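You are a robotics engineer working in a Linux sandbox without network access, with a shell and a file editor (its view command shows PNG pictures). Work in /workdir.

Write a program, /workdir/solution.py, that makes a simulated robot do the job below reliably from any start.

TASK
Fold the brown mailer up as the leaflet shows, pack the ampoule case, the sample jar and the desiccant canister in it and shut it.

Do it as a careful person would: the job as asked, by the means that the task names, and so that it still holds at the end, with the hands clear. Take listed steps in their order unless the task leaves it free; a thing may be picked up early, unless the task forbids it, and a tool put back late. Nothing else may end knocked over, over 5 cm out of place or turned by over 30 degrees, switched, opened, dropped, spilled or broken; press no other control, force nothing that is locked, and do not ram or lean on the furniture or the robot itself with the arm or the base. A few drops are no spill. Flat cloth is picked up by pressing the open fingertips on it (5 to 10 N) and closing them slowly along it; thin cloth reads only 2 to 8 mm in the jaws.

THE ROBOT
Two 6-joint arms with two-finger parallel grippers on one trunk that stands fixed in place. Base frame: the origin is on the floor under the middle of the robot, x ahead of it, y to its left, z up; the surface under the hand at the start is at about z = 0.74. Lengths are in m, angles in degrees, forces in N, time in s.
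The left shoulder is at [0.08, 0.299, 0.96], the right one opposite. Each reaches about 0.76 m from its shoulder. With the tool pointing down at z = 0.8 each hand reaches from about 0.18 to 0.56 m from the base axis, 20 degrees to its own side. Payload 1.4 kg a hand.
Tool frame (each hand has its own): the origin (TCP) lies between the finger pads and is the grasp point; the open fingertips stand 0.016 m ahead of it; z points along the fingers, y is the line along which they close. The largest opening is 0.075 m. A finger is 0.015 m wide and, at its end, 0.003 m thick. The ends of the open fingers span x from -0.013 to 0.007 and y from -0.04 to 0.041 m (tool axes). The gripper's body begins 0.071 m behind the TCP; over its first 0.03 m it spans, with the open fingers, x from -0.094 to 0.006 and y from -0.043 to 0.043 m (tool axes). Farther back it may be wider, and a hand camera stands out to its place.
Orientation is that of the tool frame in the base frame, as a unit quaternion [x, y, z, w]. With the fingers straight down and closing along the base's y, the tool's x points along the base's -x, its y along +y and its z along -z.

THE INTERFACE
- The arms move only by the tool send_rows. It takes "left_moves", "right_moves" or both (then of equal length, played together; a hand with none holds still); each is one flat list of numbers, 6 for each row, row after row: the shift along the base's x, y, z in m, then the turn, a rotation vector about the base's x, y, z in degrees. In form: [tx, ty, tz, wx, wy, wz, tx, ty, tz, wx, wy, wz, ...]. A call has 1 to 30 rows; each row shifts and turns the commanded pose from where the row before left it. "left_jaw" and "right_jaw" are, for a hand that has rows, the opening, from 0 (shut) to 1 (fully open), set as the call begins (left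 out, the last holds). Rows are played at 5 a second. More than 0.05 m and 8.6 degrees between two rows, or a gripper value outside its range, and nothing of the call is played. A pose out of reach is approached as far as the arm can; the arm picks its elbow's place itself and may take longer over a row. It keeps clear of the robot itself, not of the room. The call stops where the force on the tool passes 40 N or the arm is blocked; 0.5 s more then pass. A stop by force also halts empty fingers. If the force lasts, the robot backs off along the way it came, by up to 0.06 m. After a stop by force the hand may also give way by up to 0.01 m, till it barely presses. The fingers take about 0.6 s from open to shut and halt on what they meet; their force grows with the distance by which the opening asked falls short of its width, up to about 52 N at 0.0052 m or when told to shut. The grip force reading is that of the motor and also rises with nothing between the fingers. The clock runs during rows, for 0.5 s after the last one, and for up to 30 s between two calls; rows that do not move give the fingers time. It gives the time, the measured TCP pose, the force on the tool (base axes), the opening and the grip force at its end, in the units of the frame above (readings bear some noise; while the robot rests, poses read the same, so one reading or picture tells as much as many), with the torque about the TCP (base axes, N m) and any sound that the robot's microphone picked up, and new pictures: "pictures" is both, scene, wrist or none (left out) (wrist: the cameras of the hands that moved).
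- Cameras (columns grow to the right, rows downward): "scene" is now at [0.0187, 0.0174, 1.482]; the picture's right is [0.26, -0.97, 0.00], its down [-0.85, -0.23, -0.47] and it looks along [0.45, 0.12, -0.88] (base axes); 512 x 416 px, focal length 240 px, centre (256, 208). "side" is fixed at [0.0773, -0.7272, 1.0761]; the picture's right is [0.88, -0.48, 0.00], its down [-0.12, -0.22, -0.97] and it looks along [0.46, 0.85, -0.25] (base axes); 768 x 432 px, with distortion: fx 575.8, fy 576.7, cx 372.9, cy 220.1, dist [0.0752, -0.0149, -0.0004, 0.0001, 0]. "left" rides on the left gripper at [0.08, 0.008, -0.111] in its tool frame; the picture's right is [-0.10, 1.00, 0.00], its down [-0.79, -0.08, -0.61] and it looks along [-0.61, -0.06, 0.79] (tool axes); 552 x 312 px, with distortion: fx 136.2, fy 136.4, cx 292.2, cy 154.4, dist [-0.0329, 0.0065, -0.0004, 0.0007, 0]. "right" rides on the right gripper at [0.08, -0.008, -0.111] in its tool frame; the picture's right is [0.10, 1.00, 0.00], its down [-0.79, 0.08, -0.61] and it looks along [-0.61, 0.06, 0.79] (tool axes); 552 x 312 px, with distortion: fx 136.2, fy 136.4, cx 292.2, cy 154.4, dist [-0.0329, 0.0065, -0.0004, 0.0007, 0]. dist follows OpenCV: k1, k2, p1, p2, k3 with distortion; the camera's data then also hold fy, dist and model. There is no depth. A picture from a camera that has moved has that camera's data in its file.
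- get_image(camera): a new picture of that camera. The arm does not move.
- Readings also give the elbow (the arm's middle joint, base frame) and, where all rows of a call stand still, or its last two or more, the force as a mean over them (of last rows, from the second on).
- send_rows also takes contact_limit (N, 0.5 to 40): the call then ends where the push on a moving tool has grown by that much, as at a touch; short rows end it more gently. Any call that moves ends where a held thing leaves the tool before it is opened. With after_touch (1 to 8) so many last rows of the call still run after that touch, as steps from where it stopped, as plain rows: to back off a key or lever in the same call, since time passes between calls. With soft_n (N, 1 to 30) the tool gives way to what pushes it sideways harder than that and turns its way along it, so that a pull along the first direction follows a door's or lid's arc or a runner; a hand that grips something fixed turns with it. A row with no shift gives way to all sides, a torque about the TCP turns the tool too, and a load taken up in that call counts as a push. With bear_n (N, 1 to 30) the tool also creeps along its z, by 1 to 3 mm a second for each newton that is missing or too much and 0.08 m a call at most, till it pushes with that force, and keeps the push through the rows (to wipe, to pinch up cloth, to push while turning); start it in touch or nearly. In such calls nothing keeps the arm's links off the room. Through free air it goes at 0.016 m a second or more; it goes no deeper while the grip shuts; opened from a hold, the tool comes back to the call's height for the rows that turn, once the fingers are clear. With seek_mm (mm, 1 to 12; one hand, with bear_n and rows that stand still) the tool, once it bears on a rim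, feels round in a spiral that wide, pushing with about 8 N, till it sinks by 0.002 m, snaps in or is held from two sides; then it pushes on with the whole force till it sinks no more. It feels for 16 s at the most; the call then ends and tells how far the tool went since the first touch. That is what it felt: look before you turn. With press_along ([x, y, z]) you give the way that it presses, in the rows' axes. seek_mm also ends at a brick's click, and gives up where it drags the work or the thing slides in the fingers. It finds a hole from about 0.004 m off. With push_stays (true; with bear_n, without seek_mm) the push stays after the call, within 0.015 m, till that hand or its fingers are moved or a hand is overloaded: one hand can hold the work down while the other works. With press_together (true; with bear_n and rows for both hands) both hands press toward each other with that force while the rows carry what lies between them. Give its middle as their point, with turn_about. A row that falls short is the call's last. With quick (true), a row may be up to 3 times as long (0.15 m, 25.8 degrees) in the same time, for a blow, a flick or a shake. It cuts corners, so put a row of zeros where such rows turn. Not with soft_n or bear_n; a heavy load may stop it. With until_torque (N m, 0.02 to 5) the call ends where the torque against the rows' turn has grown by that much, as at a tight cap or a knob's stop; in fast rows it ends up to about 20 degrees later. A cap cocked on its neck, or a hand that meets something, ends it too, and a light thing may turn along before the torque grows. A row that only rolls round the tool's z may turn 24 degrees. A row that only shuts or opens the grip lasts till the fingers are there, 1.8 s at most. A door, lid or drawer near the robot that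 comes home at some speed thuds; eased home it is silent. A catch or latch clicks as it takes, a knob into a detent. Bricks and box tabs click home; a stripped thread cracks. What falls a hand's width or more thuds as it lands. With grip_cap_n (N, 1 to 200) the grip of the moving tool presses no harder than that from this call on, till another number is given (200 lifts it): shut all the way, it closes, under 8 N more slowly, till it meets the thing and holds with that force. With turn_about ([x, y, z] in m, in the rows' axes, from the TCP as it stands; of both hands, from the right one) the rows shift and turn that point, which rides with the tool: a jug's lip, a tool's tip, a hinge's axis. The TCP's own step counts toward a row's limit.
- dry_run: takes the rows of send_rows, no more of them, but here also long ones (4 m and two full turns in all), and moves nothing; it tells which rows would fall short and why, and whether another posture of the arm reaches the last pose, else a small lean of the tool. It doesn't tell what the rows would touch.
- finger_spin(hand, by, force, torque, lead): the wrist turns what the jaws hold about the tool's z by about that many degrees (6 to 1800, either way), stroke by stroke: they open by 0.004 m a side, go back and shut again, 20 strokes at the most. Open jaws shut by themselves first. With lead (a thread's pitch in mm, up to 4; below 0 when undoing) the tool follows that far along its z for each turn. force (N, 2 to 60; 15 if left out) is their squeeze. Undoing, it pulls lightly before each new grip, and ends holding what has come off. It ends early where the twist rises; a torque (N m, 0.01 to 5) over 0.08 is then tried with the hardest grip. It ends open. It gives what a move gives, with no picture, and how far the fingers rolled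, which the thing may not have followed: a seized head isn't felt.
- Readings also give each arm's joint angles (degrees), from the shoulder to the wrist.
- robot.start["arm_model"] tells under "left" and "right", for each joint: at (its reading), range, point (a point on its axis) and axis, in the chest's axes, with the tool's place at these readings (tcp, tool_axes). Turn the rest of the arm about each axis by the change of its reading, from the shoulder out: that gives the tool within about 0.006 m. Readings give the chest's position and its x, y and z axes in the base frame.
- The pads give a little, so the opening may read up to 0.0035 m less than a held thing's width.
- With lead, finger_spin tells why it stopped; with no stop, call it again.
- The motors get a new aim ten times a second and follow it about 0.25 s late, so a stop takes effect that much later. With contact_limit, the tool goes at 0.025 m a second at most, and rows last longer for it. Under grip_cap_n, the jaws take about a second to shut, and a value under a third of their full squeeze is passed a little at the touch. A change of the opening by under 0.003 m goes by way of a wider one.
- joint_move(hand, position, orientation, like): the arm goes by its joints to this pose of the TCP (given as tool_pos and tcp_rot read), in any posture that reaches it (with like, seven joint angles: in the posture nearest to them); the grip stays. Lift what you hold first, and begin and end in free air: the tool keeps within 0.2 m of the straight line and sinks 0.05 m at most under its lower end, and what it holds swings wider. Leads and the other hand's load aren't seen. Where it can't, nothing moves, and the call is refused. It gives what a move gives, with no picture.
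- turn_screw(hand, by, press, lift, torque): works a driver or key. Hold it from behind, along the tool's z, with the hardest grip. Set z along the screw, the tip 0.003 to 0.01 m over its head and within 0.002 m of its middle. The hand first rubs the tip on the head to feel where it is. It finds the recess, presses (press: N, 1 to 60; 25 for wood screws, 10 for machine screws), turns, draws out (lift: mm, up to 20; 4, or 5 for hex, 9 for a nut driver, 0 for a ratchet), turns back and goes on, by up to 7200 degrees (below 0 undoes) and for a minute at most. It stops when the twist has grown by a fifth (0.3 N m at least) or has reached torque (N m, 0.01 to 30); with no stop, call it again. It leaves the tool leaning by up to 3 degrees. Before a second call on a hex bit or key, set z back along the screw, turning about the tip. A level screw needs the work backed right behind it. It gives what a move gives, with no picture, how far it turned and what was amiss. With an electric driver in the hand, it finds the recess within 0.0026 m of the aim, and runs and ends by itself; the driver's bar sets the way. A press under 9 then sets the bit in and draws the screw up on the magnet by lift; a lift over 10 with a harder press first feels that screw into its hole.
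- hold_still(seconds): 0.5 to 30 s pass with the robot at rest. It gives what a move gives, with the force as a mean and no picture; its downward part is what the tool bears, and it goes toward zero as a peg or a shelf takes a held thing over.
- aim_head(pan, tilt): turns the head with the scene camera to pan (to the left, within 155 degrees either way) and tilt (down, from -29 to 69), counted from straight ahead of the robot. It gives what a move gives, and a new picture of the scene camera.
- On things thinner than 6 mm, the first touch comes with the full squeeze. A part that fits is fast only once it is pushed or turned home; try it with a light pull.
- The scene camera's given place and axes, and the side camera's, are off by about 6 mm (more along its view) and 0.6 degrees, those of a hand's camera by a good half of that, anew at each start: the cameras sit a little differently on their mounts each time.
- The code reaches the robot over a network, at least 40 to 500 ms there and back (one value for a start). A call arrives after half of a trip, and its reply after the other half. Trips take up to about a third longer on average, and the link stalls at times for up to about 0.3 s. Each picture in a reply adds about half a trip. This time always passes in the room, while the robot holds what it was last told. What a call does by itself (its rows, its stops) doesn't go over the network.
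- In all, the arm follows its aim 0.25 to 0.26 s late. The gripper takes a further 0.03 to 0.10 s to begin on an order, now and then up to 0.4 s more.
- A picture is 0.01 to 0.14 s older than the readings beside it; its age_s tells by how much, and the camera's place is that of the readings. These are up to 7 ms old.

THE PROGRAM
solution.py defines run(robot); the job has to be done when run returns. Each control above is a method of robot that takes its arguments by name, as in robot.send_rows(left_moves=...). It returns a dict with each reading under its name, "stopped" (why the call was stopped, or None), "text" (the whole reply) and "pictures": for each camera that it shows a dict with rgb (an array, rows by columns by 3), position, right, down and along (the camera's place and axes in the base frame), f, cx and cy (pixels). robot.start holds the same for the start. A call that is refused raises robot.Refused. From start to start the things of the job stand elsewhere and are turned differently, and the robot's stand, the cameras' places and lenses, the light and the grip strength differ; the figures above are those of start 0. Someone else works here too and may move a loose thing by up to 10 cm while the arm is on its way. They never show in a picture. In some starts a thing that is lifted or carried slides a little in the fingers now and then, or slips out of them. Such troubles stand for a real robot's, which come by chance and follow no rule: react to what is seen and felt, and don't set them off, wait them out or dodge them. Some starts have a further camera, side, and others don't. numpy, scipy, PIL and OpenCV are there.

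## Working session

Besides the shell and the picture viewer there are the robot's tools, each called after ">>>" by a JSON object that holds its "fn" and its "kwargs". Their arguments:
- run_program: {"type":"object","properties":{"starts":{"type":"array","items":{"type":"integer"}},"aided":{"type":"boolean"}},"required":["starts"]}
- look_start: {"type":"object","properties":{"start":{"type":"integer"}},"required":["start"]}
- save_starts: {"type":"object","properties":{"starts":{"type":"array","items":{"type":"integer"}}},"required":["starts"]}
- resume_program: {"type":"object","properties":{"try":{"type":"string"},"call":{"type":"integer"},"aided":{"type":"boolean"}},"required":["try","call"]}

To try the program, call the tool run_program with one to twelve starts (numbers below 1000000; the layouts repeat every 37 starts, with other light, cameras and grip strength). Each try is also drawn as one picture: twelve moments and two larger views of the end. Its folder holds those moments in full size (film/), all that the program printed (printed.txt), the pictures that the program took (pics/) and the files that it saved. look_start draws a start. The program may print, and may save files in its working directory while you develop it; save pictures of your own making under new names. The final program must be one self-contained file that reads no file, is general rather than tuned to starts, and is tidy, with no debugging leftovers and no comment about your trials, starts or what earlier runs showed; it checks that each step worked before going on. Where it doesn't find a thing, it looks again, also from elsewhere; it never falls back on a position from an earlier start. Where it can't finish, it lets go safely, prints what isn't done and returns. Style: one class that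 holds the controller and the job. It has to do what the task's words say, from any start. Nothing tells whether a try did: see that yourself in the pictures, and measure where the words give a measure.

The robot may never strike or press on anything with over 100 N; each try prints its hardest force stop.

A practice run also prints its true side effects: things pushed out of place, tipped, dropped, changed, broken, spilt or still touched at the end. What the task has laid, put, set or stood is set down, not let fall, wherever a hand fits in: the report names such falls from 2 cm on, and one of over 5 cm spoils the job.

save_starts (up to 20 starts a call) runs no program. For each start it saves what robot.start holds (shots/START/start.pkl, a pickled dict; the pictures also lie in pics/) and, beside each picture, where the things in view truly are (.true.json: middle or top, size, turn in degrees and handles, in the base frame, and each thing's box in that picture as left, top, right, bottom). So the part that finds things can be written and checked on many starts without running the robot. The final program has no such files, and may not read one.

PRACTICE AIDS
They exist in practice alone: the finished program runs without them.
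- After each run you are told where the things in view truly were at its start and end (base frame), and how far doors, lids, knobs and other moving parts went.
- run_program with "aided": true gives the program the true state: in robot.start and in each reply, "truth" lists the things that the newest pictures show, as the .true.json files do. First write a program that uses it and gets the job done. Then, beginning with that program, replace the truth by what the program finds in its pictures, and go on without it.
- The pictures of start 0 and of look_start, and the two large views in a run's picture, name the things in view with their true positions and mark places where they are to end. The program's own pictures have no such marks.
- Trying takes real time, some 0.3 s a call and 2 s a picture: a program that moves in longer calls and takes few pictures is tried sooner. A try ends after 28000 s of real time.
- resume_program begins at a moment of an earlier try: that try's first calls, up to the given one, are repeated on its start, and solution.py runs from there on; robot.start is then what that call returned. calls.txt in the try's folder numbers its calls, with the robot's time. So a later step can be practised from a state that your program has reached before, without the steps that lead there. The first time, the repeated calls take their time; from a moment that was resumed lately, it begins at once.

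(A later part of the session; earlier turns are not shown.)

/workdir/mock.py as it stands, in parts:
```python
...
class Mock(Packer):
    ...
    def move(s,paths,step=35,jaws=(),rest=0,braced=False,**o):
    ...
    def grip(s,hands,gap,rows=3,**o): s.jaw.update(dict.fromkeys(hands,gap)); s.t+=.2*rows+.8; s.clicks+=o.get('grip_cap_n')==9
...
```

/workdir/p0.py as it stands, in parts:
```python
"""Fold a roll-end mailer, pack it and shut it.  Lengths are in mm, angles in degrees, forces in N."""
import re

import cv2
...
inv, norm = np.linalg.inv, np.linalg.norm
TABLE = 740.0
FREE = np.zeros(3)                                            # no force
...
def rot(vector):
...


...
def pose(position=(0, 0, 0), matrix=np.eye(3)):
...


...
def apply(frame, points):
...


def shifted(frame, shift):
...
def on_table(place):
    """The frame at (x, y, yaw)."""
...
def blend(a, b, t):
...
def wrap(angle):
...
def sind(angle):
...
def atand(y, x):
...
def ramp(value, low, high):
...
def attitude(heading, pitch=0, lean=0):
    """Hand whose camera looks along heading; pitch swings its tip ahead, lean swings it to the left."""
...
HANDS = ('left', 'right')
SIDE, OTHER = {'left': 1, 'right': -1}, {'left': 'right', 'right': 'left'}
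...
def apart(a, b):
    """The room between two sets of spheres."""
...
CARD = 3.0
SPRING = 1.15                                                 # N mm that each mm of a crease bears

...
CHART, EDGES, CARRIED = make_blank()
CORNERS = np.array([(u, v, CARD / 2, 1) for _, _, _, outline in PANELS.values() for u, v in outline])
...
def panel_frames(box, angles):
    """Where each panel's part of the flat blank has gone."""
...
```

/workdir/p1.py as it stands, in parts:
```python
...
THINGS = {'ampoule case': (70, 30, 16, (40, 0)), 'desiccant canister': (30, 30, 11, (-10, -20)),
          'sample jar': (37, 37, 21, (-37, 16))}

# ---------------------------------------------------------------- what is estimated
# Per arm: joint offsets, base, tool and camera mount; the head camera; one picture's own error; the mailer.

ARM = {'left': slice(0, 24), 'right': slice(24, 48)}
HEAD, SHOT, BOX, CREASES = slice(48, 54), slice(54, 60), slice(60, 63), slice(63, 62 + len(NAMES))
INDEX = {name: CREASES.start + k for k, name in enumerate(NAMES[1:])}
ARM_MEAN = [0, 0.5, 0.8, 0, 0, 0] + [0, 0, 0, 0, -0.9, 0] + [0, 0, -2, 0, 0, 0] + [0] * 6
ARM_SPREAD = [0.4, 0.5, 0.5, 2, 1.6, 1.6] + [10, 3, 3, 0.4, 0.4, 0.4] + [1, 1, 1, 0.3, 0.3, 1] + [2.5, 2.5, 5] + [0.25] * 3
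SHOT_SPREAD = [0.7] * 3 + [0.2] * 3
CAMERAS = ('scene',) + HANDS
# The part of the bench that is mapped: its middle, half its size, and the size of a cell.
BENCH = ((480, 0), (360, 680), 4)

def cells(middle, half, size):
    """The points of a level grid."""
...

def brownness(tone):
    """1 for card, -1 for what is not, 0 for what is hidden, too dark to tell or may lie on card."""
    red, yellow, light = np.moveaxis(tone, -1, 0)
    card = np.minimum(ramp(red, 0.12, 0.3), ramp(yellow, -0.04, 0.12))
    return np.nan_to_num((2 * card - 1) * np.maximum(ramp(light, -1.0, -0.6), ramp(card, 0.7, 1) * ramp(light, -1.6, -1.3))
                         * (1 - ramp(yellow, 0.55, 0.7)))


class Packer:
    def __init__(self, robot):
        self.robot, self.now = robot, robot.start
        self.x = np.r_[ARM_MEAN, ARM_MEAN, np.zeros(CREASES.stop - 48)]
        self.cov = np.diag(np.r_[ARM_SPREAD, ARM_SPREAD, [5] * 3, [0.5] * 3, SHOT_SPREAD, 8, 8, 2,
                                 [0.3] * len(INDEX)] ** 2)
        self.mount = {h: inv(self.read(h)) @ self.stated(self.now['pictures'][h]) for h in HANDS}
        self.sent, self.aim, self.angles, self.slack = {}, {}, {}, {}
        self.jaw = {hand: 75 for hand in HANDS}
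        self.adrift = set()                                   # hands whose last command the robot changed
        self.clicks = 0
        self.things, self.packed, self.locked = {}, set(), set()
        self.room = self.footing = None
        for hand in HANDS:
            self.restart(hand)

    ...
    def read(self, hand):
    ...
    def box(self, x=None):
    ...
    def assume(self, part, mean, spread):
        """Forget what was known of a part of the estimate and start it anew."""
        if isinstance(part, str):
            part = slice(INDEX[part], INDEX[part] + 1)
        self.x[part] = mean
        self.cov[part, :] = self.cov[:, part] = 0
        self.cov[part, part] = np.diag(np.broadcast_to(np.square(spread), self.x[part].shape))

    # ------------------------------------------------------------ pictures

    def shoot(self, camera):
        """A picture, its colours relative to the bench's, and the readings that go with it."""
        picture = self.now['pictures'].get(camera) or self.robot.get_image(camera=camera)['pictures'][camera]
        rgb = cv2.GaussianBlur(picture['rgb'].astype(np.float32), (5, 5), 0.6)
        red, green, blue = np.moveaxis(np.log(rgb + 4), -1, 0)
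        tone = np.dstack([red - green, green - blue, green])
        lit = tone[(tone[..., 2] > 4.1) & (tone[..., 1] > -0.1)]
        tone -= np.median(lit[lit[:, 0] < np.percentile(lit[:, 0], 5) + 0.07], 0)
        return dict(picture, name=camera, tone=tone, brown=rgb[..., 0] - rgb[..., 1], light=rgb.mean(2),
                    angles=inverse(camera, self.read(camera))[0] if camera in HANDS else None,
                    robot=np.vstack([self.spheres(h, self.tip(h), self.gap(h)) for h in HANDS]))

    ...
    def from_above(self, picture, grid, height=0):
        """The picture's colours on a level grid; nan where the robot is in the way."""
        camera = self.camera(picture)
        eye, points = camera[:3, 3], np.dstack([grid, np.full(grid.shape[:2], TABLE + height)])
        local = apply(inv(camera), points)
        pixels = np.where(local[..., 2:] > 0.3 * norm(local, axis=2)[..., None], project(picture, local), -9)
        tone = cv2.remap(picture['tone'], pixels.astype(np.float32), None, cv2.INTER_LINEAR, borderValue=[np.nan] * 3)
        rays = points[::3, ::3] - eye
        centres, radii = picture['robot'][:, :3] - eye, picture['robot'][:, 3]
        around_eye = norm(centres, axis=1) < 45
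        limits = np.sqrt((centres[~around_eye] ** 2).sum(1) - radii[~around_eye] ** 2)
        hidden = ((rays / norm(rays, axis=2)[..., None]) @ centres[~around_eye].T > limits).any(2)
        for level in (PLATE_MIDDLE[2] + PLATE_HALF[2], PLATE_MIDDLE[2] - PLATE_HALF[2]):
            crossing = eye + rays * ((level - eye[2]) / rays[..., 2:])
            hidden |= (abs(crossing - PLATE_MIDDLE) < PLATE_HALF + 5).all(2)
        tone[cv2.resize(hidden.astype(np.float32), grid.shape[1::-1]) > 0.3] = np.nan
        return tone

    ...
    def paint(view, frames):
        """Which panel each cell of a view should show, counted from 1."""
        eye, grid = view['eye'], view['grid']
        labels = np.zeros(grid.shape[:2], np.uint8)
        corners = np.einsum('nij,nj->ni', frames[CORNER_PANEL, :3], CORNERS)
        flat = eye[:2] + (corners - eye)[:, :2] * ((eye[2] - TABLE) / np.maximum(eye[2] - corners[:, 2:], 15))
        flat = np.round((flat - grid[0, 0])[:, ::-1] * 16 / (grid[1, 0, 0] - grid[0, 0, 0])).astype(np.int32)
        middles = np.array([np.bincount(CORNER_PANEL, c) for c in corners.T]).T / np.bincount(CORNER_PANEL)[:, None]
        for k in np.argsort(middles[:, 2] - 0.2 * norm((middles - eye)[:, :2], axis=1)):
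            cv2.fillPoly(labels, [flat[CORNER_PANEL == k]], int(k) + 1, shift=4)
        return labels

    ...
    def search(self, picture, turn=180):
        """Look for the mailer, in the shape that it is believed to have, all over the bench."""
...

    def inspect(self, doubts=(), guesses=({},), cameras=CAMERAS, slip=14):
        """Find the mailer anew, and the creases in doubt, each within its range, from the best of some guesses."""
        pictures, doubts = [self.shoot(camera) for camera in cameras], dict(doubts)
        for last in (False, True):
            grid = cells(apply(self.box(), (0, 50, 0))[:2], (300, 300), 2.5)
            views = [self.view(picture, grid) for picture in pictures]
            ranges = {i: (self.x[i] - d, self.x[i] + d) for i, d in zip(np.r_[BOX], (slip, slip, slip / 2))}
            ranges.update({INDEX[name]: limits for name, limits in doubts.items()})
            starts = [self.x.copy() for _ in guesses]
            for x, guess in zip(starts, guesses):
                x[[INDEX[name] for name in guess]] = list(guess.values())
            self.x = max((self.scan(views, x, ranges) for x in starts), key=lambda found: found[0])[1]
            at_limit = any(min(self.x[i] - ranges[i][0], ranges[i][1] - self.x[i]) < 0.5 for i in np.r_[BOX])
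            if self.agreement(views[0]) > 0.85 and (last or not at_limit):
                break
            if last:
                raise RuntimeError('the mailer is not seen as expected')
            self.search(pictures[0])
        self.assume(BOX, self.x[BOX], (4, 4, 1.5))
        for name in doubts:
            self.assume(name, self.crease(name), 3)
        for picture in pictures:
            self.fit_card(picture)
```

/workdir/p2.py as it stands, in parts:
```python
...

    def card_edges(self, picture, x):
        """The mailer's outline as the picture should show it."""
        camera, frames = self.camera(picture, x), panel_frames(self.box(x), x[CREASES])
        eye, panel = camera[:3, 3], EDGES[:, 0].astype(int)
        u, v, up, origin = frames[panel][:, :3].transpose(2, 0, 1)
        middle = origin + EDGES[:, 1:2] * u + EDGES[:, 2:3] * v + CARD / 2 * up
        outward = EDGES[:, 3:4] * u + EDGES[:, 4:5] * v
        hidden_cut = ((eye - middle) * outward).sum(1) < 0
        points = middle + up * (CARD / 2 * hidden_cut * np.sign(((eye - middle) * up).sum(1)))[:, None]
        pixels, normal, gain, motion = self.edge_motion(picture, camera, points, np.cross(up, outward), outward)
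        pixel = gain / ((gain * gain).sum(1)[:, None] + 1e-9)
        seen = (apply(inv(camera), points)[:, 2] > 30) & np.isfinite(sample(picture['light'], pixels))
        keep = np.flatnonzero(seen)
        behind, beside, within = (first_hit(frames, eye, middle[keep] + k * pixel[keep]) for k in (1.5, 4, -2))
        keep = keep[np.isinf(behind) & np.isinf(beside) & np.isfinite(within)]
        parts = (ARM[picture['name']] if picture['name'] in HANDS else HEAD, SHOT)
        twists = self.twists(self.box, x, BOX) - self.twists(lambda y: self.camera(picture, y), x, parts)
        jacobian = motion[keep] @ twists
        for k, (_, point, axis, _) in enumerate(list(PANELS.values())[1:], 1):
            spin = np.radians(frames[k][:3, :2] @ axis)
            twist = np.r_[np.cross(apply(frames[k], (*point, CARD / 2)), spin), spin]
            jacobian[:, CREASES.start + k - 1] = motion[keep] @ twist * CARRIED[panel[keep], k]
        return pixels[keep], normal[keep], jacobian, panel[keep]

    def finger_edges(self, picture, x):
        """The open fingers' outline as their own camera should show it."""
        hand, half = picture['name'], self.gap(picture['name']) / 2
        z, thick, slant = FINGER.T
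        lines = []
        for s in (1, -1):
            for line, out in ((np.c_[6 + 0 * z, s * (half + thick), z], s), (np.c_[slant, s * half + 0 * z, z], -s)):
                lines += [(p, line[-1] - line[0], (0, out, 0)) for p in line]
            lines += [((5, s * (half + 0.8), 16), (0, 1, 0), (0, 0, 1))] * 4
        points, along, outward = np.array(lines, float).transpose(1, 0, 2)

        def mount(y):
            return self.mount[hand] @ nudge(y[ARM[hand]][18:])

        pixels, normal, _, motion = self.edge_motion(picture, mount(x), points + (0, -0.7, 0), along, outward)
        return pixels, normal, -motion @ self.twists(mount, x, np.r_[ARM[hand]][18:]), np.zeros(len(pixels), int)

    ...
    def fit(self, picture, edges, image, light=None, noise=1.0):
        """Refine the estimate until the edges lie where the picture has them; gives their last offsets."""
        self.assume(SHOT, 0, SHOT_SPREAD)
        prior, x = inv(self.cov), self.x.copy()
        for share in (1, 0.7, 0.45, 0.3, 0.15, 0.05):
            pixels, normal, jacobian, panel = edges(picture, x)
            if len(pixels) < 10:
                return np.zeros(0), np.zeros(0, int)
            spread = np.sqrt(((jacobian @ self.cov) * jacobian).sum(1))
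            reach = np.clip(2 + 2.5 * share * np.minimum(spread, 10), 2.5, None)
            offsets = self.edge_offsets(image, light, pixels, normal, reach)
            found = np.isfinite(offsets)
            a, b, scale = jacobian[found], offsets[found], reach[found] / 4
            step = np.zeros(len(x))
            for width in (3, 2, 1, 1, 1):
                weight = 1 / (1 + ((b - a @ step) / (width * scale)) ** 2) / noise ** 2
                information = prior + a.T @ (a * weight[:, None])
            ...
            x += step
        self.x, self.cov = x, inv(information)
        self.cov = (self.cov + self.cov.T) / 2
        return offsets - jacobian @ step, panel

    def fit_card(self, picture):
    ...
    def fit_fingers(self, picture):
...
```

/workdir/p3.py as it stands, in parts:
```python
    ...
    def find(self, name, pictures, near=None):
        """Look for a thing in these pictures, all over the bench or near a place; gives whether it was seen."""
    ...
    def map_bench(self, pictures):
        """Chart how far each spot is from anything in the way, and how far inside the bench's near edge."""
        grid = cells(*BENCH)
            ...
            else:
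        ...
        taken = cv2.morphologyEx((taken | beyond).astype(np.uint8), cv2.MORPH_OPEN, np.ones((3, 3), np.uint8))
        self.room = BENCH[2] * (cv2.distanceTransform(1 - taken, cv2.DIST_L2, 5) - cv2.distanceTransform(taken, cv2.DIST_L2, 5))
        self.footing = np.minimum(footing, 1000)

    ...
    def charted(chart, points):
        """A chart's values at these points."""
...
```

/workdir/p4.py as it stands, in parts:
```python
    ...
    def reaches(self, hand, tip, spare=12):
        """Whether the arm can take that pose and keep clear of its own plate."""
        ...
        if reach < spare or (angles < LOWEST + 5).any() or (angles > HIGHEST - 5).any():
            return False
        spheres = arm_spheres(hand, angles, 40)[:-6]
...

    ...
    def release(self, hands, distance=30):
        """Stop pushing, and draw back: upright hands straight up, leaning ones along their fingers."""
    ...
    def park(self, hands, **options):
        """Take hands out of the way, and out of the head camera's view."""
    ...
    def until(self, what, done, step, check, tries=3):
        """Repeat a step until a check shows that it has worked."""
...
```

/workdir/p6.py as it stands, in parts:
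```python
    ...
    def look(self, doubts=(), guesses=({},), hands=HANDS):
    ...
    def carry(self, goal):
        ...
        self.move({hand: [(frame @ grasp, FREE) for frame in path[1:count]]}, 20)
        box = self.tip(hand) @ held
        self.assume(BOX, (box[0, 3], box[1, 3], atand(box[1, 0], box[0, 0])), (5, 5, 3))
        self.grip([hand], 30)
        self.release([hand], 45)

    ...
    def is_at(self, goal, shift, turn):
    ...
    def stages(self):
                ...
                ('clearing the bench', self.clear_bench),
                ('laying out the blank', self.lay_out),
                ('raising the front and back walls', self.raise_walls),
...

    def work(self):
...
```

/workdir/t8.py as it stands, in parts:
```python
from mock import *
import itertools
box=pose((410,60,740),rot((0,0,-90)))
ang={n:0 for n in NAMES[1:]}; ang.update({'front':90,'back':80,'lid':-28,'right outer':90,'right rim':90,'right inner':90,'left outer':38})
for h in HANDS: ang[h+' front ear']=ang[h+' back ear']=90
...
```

```bash
cd /workdir; cat > p5.py <<'E'

    # ------------------------------------------------------------ getting ready

    def survey(self):
        """Find the blank and the things, get to know the arms, and choose where to work."""
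        self.park(HANDS)
        self.now = self.robot.aim_head(pan=0, tilt=62)
        self.search(self.shoot('scene'))
        self.inspect(cameras=['scene'], spread=14)
        self.calibrate()
        self.look_round(THINGS)
        self.inspect()
        self.map_bench([self.shoot(camera) for camera in CAMERAS])
        self.choose_places()

    def calibrate(self):
        """Learn each arm's errors by looking at its own fingers and at the blank, in several postures."""
        looks = dict.fromkeys(HANDS, 0)
        for aside, height, heading, pitch, lean, gap in 2 * POSTURES:
            x, y = np.clip(apply(self.box(), MIDDLE)[:2], (370, -20), (440, 100))
            self.fly({h: pose((x, y + aside * SIDE[h], TABLE + height), attitude(-heading * SIDE[h], pitch, -lean * SIDE[h]))
                      for h in HANDS}, 60, gap, pictures='both')
            if not self.fit_card(self.shoot('scene')):
                self.inspect(cameras=['scene'])
            for hand in HANDS:
                picture = self.shoot(hand)
                self.fit_fingers(picture)
                looks[hand] += self.fit_card(picture)
            if min(looks.values()) >= 3:
                return
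        raise RuntimeError("the hands' cameras do not make out the blank")

    def look_round(self, names):
        """Look for things all over the bench: with the head, and then with the hands from place to place."""
        self.park(HANDS, pictures='both')
        missing = [name for name in names if not self.find(name, [self.shoot('scene')])]
        for x, y, heading, pitch in ((330, 200, 0, 10), (400, 300, 0, 0), (330, 170, 100, 0), (330, 150, -40, 0)):
            if missing:
                self.fly({h: pose((x, y * SIDE[h], TABLE + 200), attitude(heading * SIDE[h], pitch)) for h in HANDS}, 200,
                         pictures='both')
                pictures = [self.shoot(camera) for camera in CAMERAS]
                missing = [name for name in missing if not self.find(name, pictures)]
        if missing:
            raise RuntimeError(f'the {missing[0]} is nowhere to be seen')

    def locate(self, name):
        """Find a thing again, first about where it was."""
        if not self.find(name, [self.shoot(camera) for camera in CAMERAS], self.things[name]):
            self.look_round([name])

    def lack(self, chart, frames, points, wanted):
        """By how much a chart falls short of what is wanted, at the worst of these points in any of these frames."""
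        return max(wanted - self.charted(chart, [apply(frame, points) for frame in frames]).min(), 0)

    def sliding(self, goal, count):
        """Frames on the blank's way to a place; it turns about its middle."""
        return [blend(self.box() @ pose(MIDDLE), on_table(goal) @ pose(MIDDLE), t) @ pose(-MIDDLE)
                for t in np.linspace(0, 1, count)]

    def choose_places(self):
        """Choose where the mailer is to lie across for its walls, and where straight for all the rest."""
        outline = CORNERS[:, :3]

        def across(place):
            frames = self.sliding(place, 7)
            return (3 * self.lack(self.room, frames[2:], outline, 8) + self.lack(self.room, frames[-1:], patch(-80, 90, -300, 450), 0)
                    + 3 * self.lack(self.footing, frames[-1:], patch(-60, 60, -125, 290), 25)
                    + abs(place - (410, 90, 180)) @ (0.3, 0.1, 2))

        def straight(place):
            frames = [on_table(place)]
            return (3 * self.lack(self.room, frames, patch(-220, 220, -60, 170), 10) + self.lack(self.room, frames, patch(-340, 340, -60, 130), 0)
                    + 3 * self.lack(self.footing, frames, patch(-150, 150, -70, 60), 20)
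                    + abs(place - (422, 55, -90)) @ (0.5, 0.2, 0))

        self.across = min((np.array((x, y, yaw)) for x in range(360, 446, 12) for y in range(-20, 181, 20) for yaw in (172, 180, 188)), key=across)
        self.straight = min((np.array((x, y, -90)) for x in range(410, 451, 6) for y in range(-35, 111, 15) if x + y / 2 > 420), key=straight)
        grid = cells(*BENCH)
        used = np.zeros(grid.shape[:2], np.uint8)
        turning = [blend(on_table(self.across), on_table(self.straight), t) for t in np.linspace(0, 1, 7)]
        for frames, points in ((self.sliding(self.across, 13), outline), (turning, patch(-220, 220, -70, 70)),
                               (turning[:1], patch(-65, 60, -210, 390)), (turning[-1:], patch(-245, 245, -110, 110)),
                               (turning[-1:], patch(-170, 170, -330, 330))):
            for frame in frames:
                spots = (apply(frame, points)[:, :2] - grid[0, 0]) / BENCH[2]
                cv2.fillConvexPoly(used, cv2.convexHull(np.round(spots[:, ::-1]).astype(np.int32)), 1)
        self.spare = signed_distance(used)

    def lay_out(self):
        self.until('laying out the blank', lambda: self.is_at(self.across, 14, 4), self.slide, self.look, 7)

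    def slide(self):
        """Press on the flat blank with both hands and take it toward its place, as far as they can follow it."""
        def pressing(hand, point):
            x, y = point[0] - 60, point[1] - 300 * SIDE[hand]
            pitch = 28 * ramp(np.hypot(x, y), 420, 620) - 22 * ramp(-point[0], -320, -260)
            tip = pose(point + (0, 0, CARD + 7 * abs(sind(pitch))), attitude(atand(y, x), pitch))
            fine = self.charted(self.footing, [point])[0] > 15 and self.reaches(hand, tip, 25) and self.reaches(hand, shifted(tip, (0, 0, 45)))
            return (tip, self.spheres(hand, tip)) if fine else None

        frames = self.sliding(self.across, 13)
        ways = {h: [[pressing(h, apply(frame, (*spot, 0))) for frame in frames] for spot in SPOTS] for h in HANDS}
        options = []
        for left, right in itertools.product(*ways.values()):
            good = [bool(a and b) and norm((a[0] - b[0])[:3, 3]) > 150 and apart(a[1], b[1]) > 30 for a, b in zip(left, right)]
            count = (good + [False]).index(False)
            if count > 1:
                upright = min(-tip[2, 2] for tip, _ in left[:count] + right[:count])
                span = min(norm((left[0][0] - right[0][0])[:3, 3]), 280)
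                options.append((count + upright + span / 500, count, dict(left=left, right=right)))
        if not options:
            raise RuntimeError('the blank is out of reach')
        _, count, ways = max(options, key=lambda option: option[0])
        tips, down = {h: [tip for tip, _ in ways[h][:count]] for h in HANDS}, np.array((0, 0, -7.0))
        self.fly({h: shifted(tips[h][0], (0, 0, 45)) for h in HANDS}, 70, jaw=0)
        self.move({h: [(shifted(tips[h][0], (0, 0, 8)), FREE), (tips[h][0], FREE), (tips[h][0], down)] for h in HANDS}, 15)
        self.move({h: [(tip, down) for tip in tips[h][1:]] for h in HANDS}, 50, again=0)
        self.assume_at(frames[count - 1])
        self.release(HANDS, 45)

    # ------------------------------------------------------------ handling the things

    def grasp(self, name, place, hand, pitch, any_way=False):
        """The cost and the pose of the best way for a hand to hold a thing that stands at a place."""
        length, width = THINGS[name][:2]
        ahead, best = atand(place[1] - 300 * SIDE[hand], place[0] - 60), (np.inf, None)
        frames = panel_frames(self.box(), self.x[CREASES])[EDGES[:, 0].astype(int)]
        card = np.einsum('nij,nj->ni', frames[:, :3, :2], EDGES[:, 1:3]) + frames[:, :3, 3]
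        others = np.array([(*p[:2], TABLE + 8, THINGS[n][0] / 2) for n, p in self.things.items() if n != name]
                          + [(*p, 3) for p in card if p[2] > TABLE + 10])
        for heading in place[2] + np.array((0, 180)) if length > width and not any_way else ahead + np.arange(-90, 91, 30):
            tip = on_table((*place[:2], heading)) @ holding(pitch)
            if self.reaches(hand, tip) and self.reaches(hand, hovering(tip)):
                spheres = self.spheres(hand, tip, width + 28)[:-12]
                room = min(apart(spheres, others) + 15, (self.charted(self.room, spheres) - spheres[:, 3]).min())
                cost = abs(wrap(heading - ahead)) / 15 + abs(pitch - PITCH) + abs(place[1] - 300 * SIDE[hand]) / 50 + max(25 - room, 0)
                best = min(best, (cost, tip), key=lambda option: option[0])
        return best

    def packing_hand(self, name, place):
        """The hand that can take a thing from there straight into the mailer, if one can."""
        cost, hand = min((self.grasp(name, place, hand, PITCH)[0], hand) for hand in HANDS)
        return hand if np.isfinite(cost) else None

    def take(self, name, hand, pitch):
        """Look at a thing from close by, and grip it."""
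        place, width = self.things[name], THINGS[name][1]
        self.park([OTHER[hand]])
        self.fly({hand: hovering(self.grasp(name, place, hand, pitch)[1])}, 110, width + 28, pictures='wrist')
        seen = self.find(name, [self.shoot(hand)], place)
        tip = self.grasp(name, self.things[name], hand, pitch)[1]
        if not seen or tip is None or norm(self.things[name][:2] - place[:2]) > 25:
            raise RuntimeError(f'the {name} is not where it was')
        self.move({hand: [(shifted(tip, (0, 0, 38)), FREE), (shifted(tip, (0, 0, 38)), FREE), (tip, FREE)]}, 15)
        self.grip([hand], 0, 7, grip_cap_n=25)
        self.check_hold(name, hand)

    def check_hold(self, name, hand):
        if not -6 < self.gap(hand) - THINGS[name][1] < 4:
            raise RuntimeError(f'the {name} is not in the fingers')

    def set_down(self, name, hand, tip, height):
        """Carry the held thing at that height, stand it down where the pose says, and leave it."""
        self.fly({hand: shifted(tip, (0, 0, 25))}, height, again=0)
        self.check_hold(name, hand)
        self.move({hand: [(tip, FREE), (tip, np.array((0, 0, -3.0)))]}, 8, rest=2, again=0)
        self.things[name] = np.r_[apply(tip, (-4, 0, -8))[:2], atand(-tip[1, 0], -tip[0, 0])]
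        self.move({hand: [(tip, FREE)]})
        self.grip([hand], THINGS[name][1] + 16, grip_cap_n=200)
        self.move({hand: [(shifted(tip, (0, 0, height)), FREE), (shifted(hovering(tip), (0, 0, height - 40)), FREE)]}, 25, pictures='both')

    def is_aside(self, name):
        place = self.things[name]
        return self.charted(self.spare, [place])[0] > THINGS[name][0] / 2 + 8 and self.packing_hand(name, place)

    def set_aside(self, name):
        """Move a thing to the nearest free spot from which it can be packed."""
        place, half = self.things[name], THINGS[name][0] / 2
        spots = cells(*BENCH[:2], 16).reshape(-1, 2)
        others = np.array([p[:2] for n, p in self.things.items() if n != name])
        lacks = ((self.charted(self.spare, spots), half + 20), (self.charted(self.room, spots), 60),
                 (self.charted(self.footing, spots), half + 30), (spots[:, 0], 260), (cdist(spots, others).min(1), half + 60))
        cost = sum((wanted - values).clip(0) for values, wanted in lacks) + norm(spots - place[:2], axis=1) / 30
        ways = sorted((self.grasp(name, place, h, pitch)[0], h, pitch) for h in HANDS for pitch in (PITCH, 0, 25, 35, -12, -25))
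        for _, hand, pitch in [option for option in ways if np.isfinite(option[0])]:
            for spot in spots[np.argsort(cost)[:80]]:
                tip = self.grasp(name, spot, hand, pitch, True)[1]
                if tip is not None and self.packing_hand(name, np.r_[spot, atand(tip[1, 0], tip[0, 0])]):
                    self.take(name, hand, pitch)
                    return self.set_down(name, hand, tip, 40)
        raise RuntimeError(f'the {name} cannot be reached')

    def clear_bench(self):
        for name in THINGS:
            self.until(f'setting the {name} aside', lambda: self.is_aside(name), lambda: self.set_aside(name),
                       lambda: self.locate(name), 4)
        self.look()

    def is_inside(self, name):
        return (abs(apply(inv(self.box()), (*self.things[name][:2], 0))[:2]) < (70, 40)).all()

    def stow(self, name):
        """Carry a thing low to the mailer's side, lift it over, and stand it in its place."""
        hand, (u, v) = self.packing_hand(name, self.things[name]), THINGS[name][3]
        if not hand:
            return self.set_aside(name)
        self.take(name, hand, PITCH)
        beside, inside = (self.box() @ pose(point, rot((0, 0, 90))) @ holding(PITCH)
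                          for point in ((-175 * SIDE[hand], v, 35), (u, v, CARD)))
        self.fly({hand: beside}, 40, again=0)
        self.set_down(name, hand, inside, 85)

    def pack(self):
        for name in THINGS:
            self.until(f'packing the {name}', lambda: self.is_inside(name), lambda: self.stow(name),
                       lambda: self.locate(name), 5)
        self.look()

E
python - <<'E'
import re
def sub(f,a,b,n=1):
    s=open(f).read(); assert s.count(a)>=1,(f,a); open(f,'w').write(s.replace(a,b) if n==0 else s.replace(a,b,n))
sub('p0.py','import re\n','import itertools\nimport re\n')
sub('p0.py',"SPRING = 1.15 ","MIDDLE = np.array([0, 55, 0])                                 # of the flat blank\nSPOTS = [(0, -80), (0, 245)] + [(s * u, v) for s in (1, -1) for u, v in   # where it may be pressed\n                                ((185, 0), (122, 0), (70, -80), (55, 20), (112, 80), (50, 140), (100, 175), (50, 238))]\nSPRING = 1.15 ")
sub('p1.py',"          'sample jar': (37, 37, 21, (-37, 16))}\n","""          'sample jar': (37, 37, 21, (-37, 16))}
PITCH = 12                                                    # of the hand that packs


def holding(pitch):
    \"\"\"The fingertips that hold a thing, in the frame of the spot on which it stands.\"\"\"
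    return pose((pitch / 6 - 4, 0, 4 + 7 * abs(sind(pitch))), attitude(0, pitch))


def hovering(tip):
    \"\"\"From where the hand's camera sees the spot of these fingertips past the fingers.\"\"\"
    return shifted(tip, (-30 * tip[0, 0], -30 * tip[1, 0], 60))

""")
sub('p1.py',"# The part of the bench","""# Postures in which the arms get to know themselves: aside, height, heading, pitch, lean and gap.
POSTURES = ((130, 130, 0, 10, 10, 75), (110, 65, 0, 0, 42, 40), (170, 70, 60, 20, 0, 20))
# The part of the bench""")
sub('p1.py',"def brownness(","""def patch(u0, u1, v0, v1):
    \"\"\"Points all over a level rectangle.\"\"\"
    return np.array([(u, v, 0) for u in np.linspace(u0, u1, 9) for v in np.linspace(v0, v1, 9)])


def signed_distance(taken):
    \"\"\"How far each cell of the bench lies outside the taken ones.\"\"\"
    return BENCH[2] * (cv2.distanceTransform(1 - taken, cv2.DIST_L2, 5) - cv2.distanceTransform(taken, cv2.DIST_L2, 5))


def brownness(""")
sub('p1.py',"self.things, self.packed, self.locked = {}, set(), set()\n        self.room = self.footing = None","self.things, self.locked = {}, set()\n        self.room = self.footing = self.spare = None          # charts of the bench\n        self.across = self.straight = None                    # the two places at which the mailer is worked on")
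sub('p1.py',"cameras=CAMERAS, slip=14):","cameras=CAMERAS, spread=4):")
sub('p1.py',"(slip, slip, slip / 2)","(14, 14, 7)")
sub('p1.py',"self.assume(BOX, self.x[BOX], (4, 4, 1.5))","self.assume(BOX, self.x[BOX], (spread, spread, 1.5))")
sub('p1.py',"apply(self.box(), (0, 50, 0))[:2]","apply(self.box(), MIDDLE)[:2]")
sub('p1.py',"    # ------------------------------------------------------------ pictures\n","""    def assume_at(self, box):
        self.assume(BOX, (box[0, 3], box[1, 3], atand(box[1, 0], box[0, 0])), (5, 5, 3))

    # ------------------------------------------------------------ pictures
""")
sub('p1.py',"""        picture = self.now['pictures'].get(camera) or self.robot.get_image(camera=camera)['pictures'][camera]
""","""        if camera not in self.now['pictures']:
            self.now['pictures'].update(self.robot.get_image(camera=camera)['pictures'])
        picture = self.now['pictures'][camera]
""")
sub('p1.py',"centres, radii = picture['robot'][:, :3] - eye, picture['robot'][:, 3]","centres, radii = picture['robot'][:, :3] - eye, picture['robot'][:, 3] + 12 * (picture['name'] == 'scene')")
sub('p2.py',"gives their last offsets.","gives whether enough of them do.")
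sub('p2.py',"self.assume(SHOT, 0, SHOT_SPREAD)","self.assume(SHOT, 0, np.array(SHOT_SPREAD) * (1 if picture['name'] in HANDS else 0.25))")
sub('p2.py',"pixels, normal, jacobian, panel = edges","pixels, normal, jacobian = edges")
sub('p2.py',"return np.zeros(0), np.zeros(0, int)","return False")
sub('p2.py',"""        self.x, self.cov = x, inv(information)
        self.cov = (self.cov + self.cov.T) / 2
        return offsets - jacobian @ step, panel
""","""        close = (abs(b - a @ step) < 1).sum()
        self.last_fit = close, found.sum(), len(pixels)
        if close < max(15, 0.5 * found.sum()):
            return False
        self.x, self.cov = x, inv(information)
        self.cov = (self.cov + self.cov.T) / 2
        return True
""")
sub('p1.py',"return pixels[keep], normal[keep], jacobian, panel[keep]","return pixels[keep], normal[keep], jacobian") if 'panel[keep]\n' in open('p1.py').read() and 'def card_edges' in open('p1.py').read() else None
s=open('p2.py').read()
s=s.replace("return pixels[keep], normal[keep], jacobian, panel[keep]","return pixels[keep], normal[keep], jacobian").replace("np.r_[ARM[hand]][18:]), np.zeros(len(pixels), int)","np.r_[ARM[hand]][18:])")
open('p2.py','w').write(s)
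sub('p3.py',"self.room = BENCH[2] * (cv2.distanceTransform(1 - taken, cv2.DIST_L2, 5) - cv2.distanceTransform(taken, cv2.DIST_L2, 5))\n        self.footing = np.minimum(footing, 1000)","self.room, self.footing = signed_distance(taken), np.minimum(footing, 1000)")
sub('p6.py',"""        box = self.tip(hand) @ held
        self.assume(BOX, (box[0, 3], box[1, 3], atand(box[1, 0], box[0, 0])), (5, 5, 3))
""","        self.assume_at(self.tip(hand) @ held)\n")
E
grep -n "across()\|places\|place" p6.py
```

```text
11:        hand, _, u, lean = self.across()
34:        hand, other, u, lean = self.across()
45:        hand, other, u, lean = self.across()
70:        hand, other, u, lean = self.across()
80:        hand, other, u, lean = self.across()
120:        """Hold the mailer by its front wall and take it toward that place, as far as one grasp allows."""
153:        """Carry the mailer to a place unless it is that near already."""
314:    def close_sides(self, place):
323:            self.bring(place, 30, 12)
327:            self.bring(place, 30, 12)
480:                ('turning the mailer', lambda: self.bring(self.places[1], 12, 4)),
481:                ('folding in the ears and locking the sides', lambda: self.close_sides(self.places[1])),
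```

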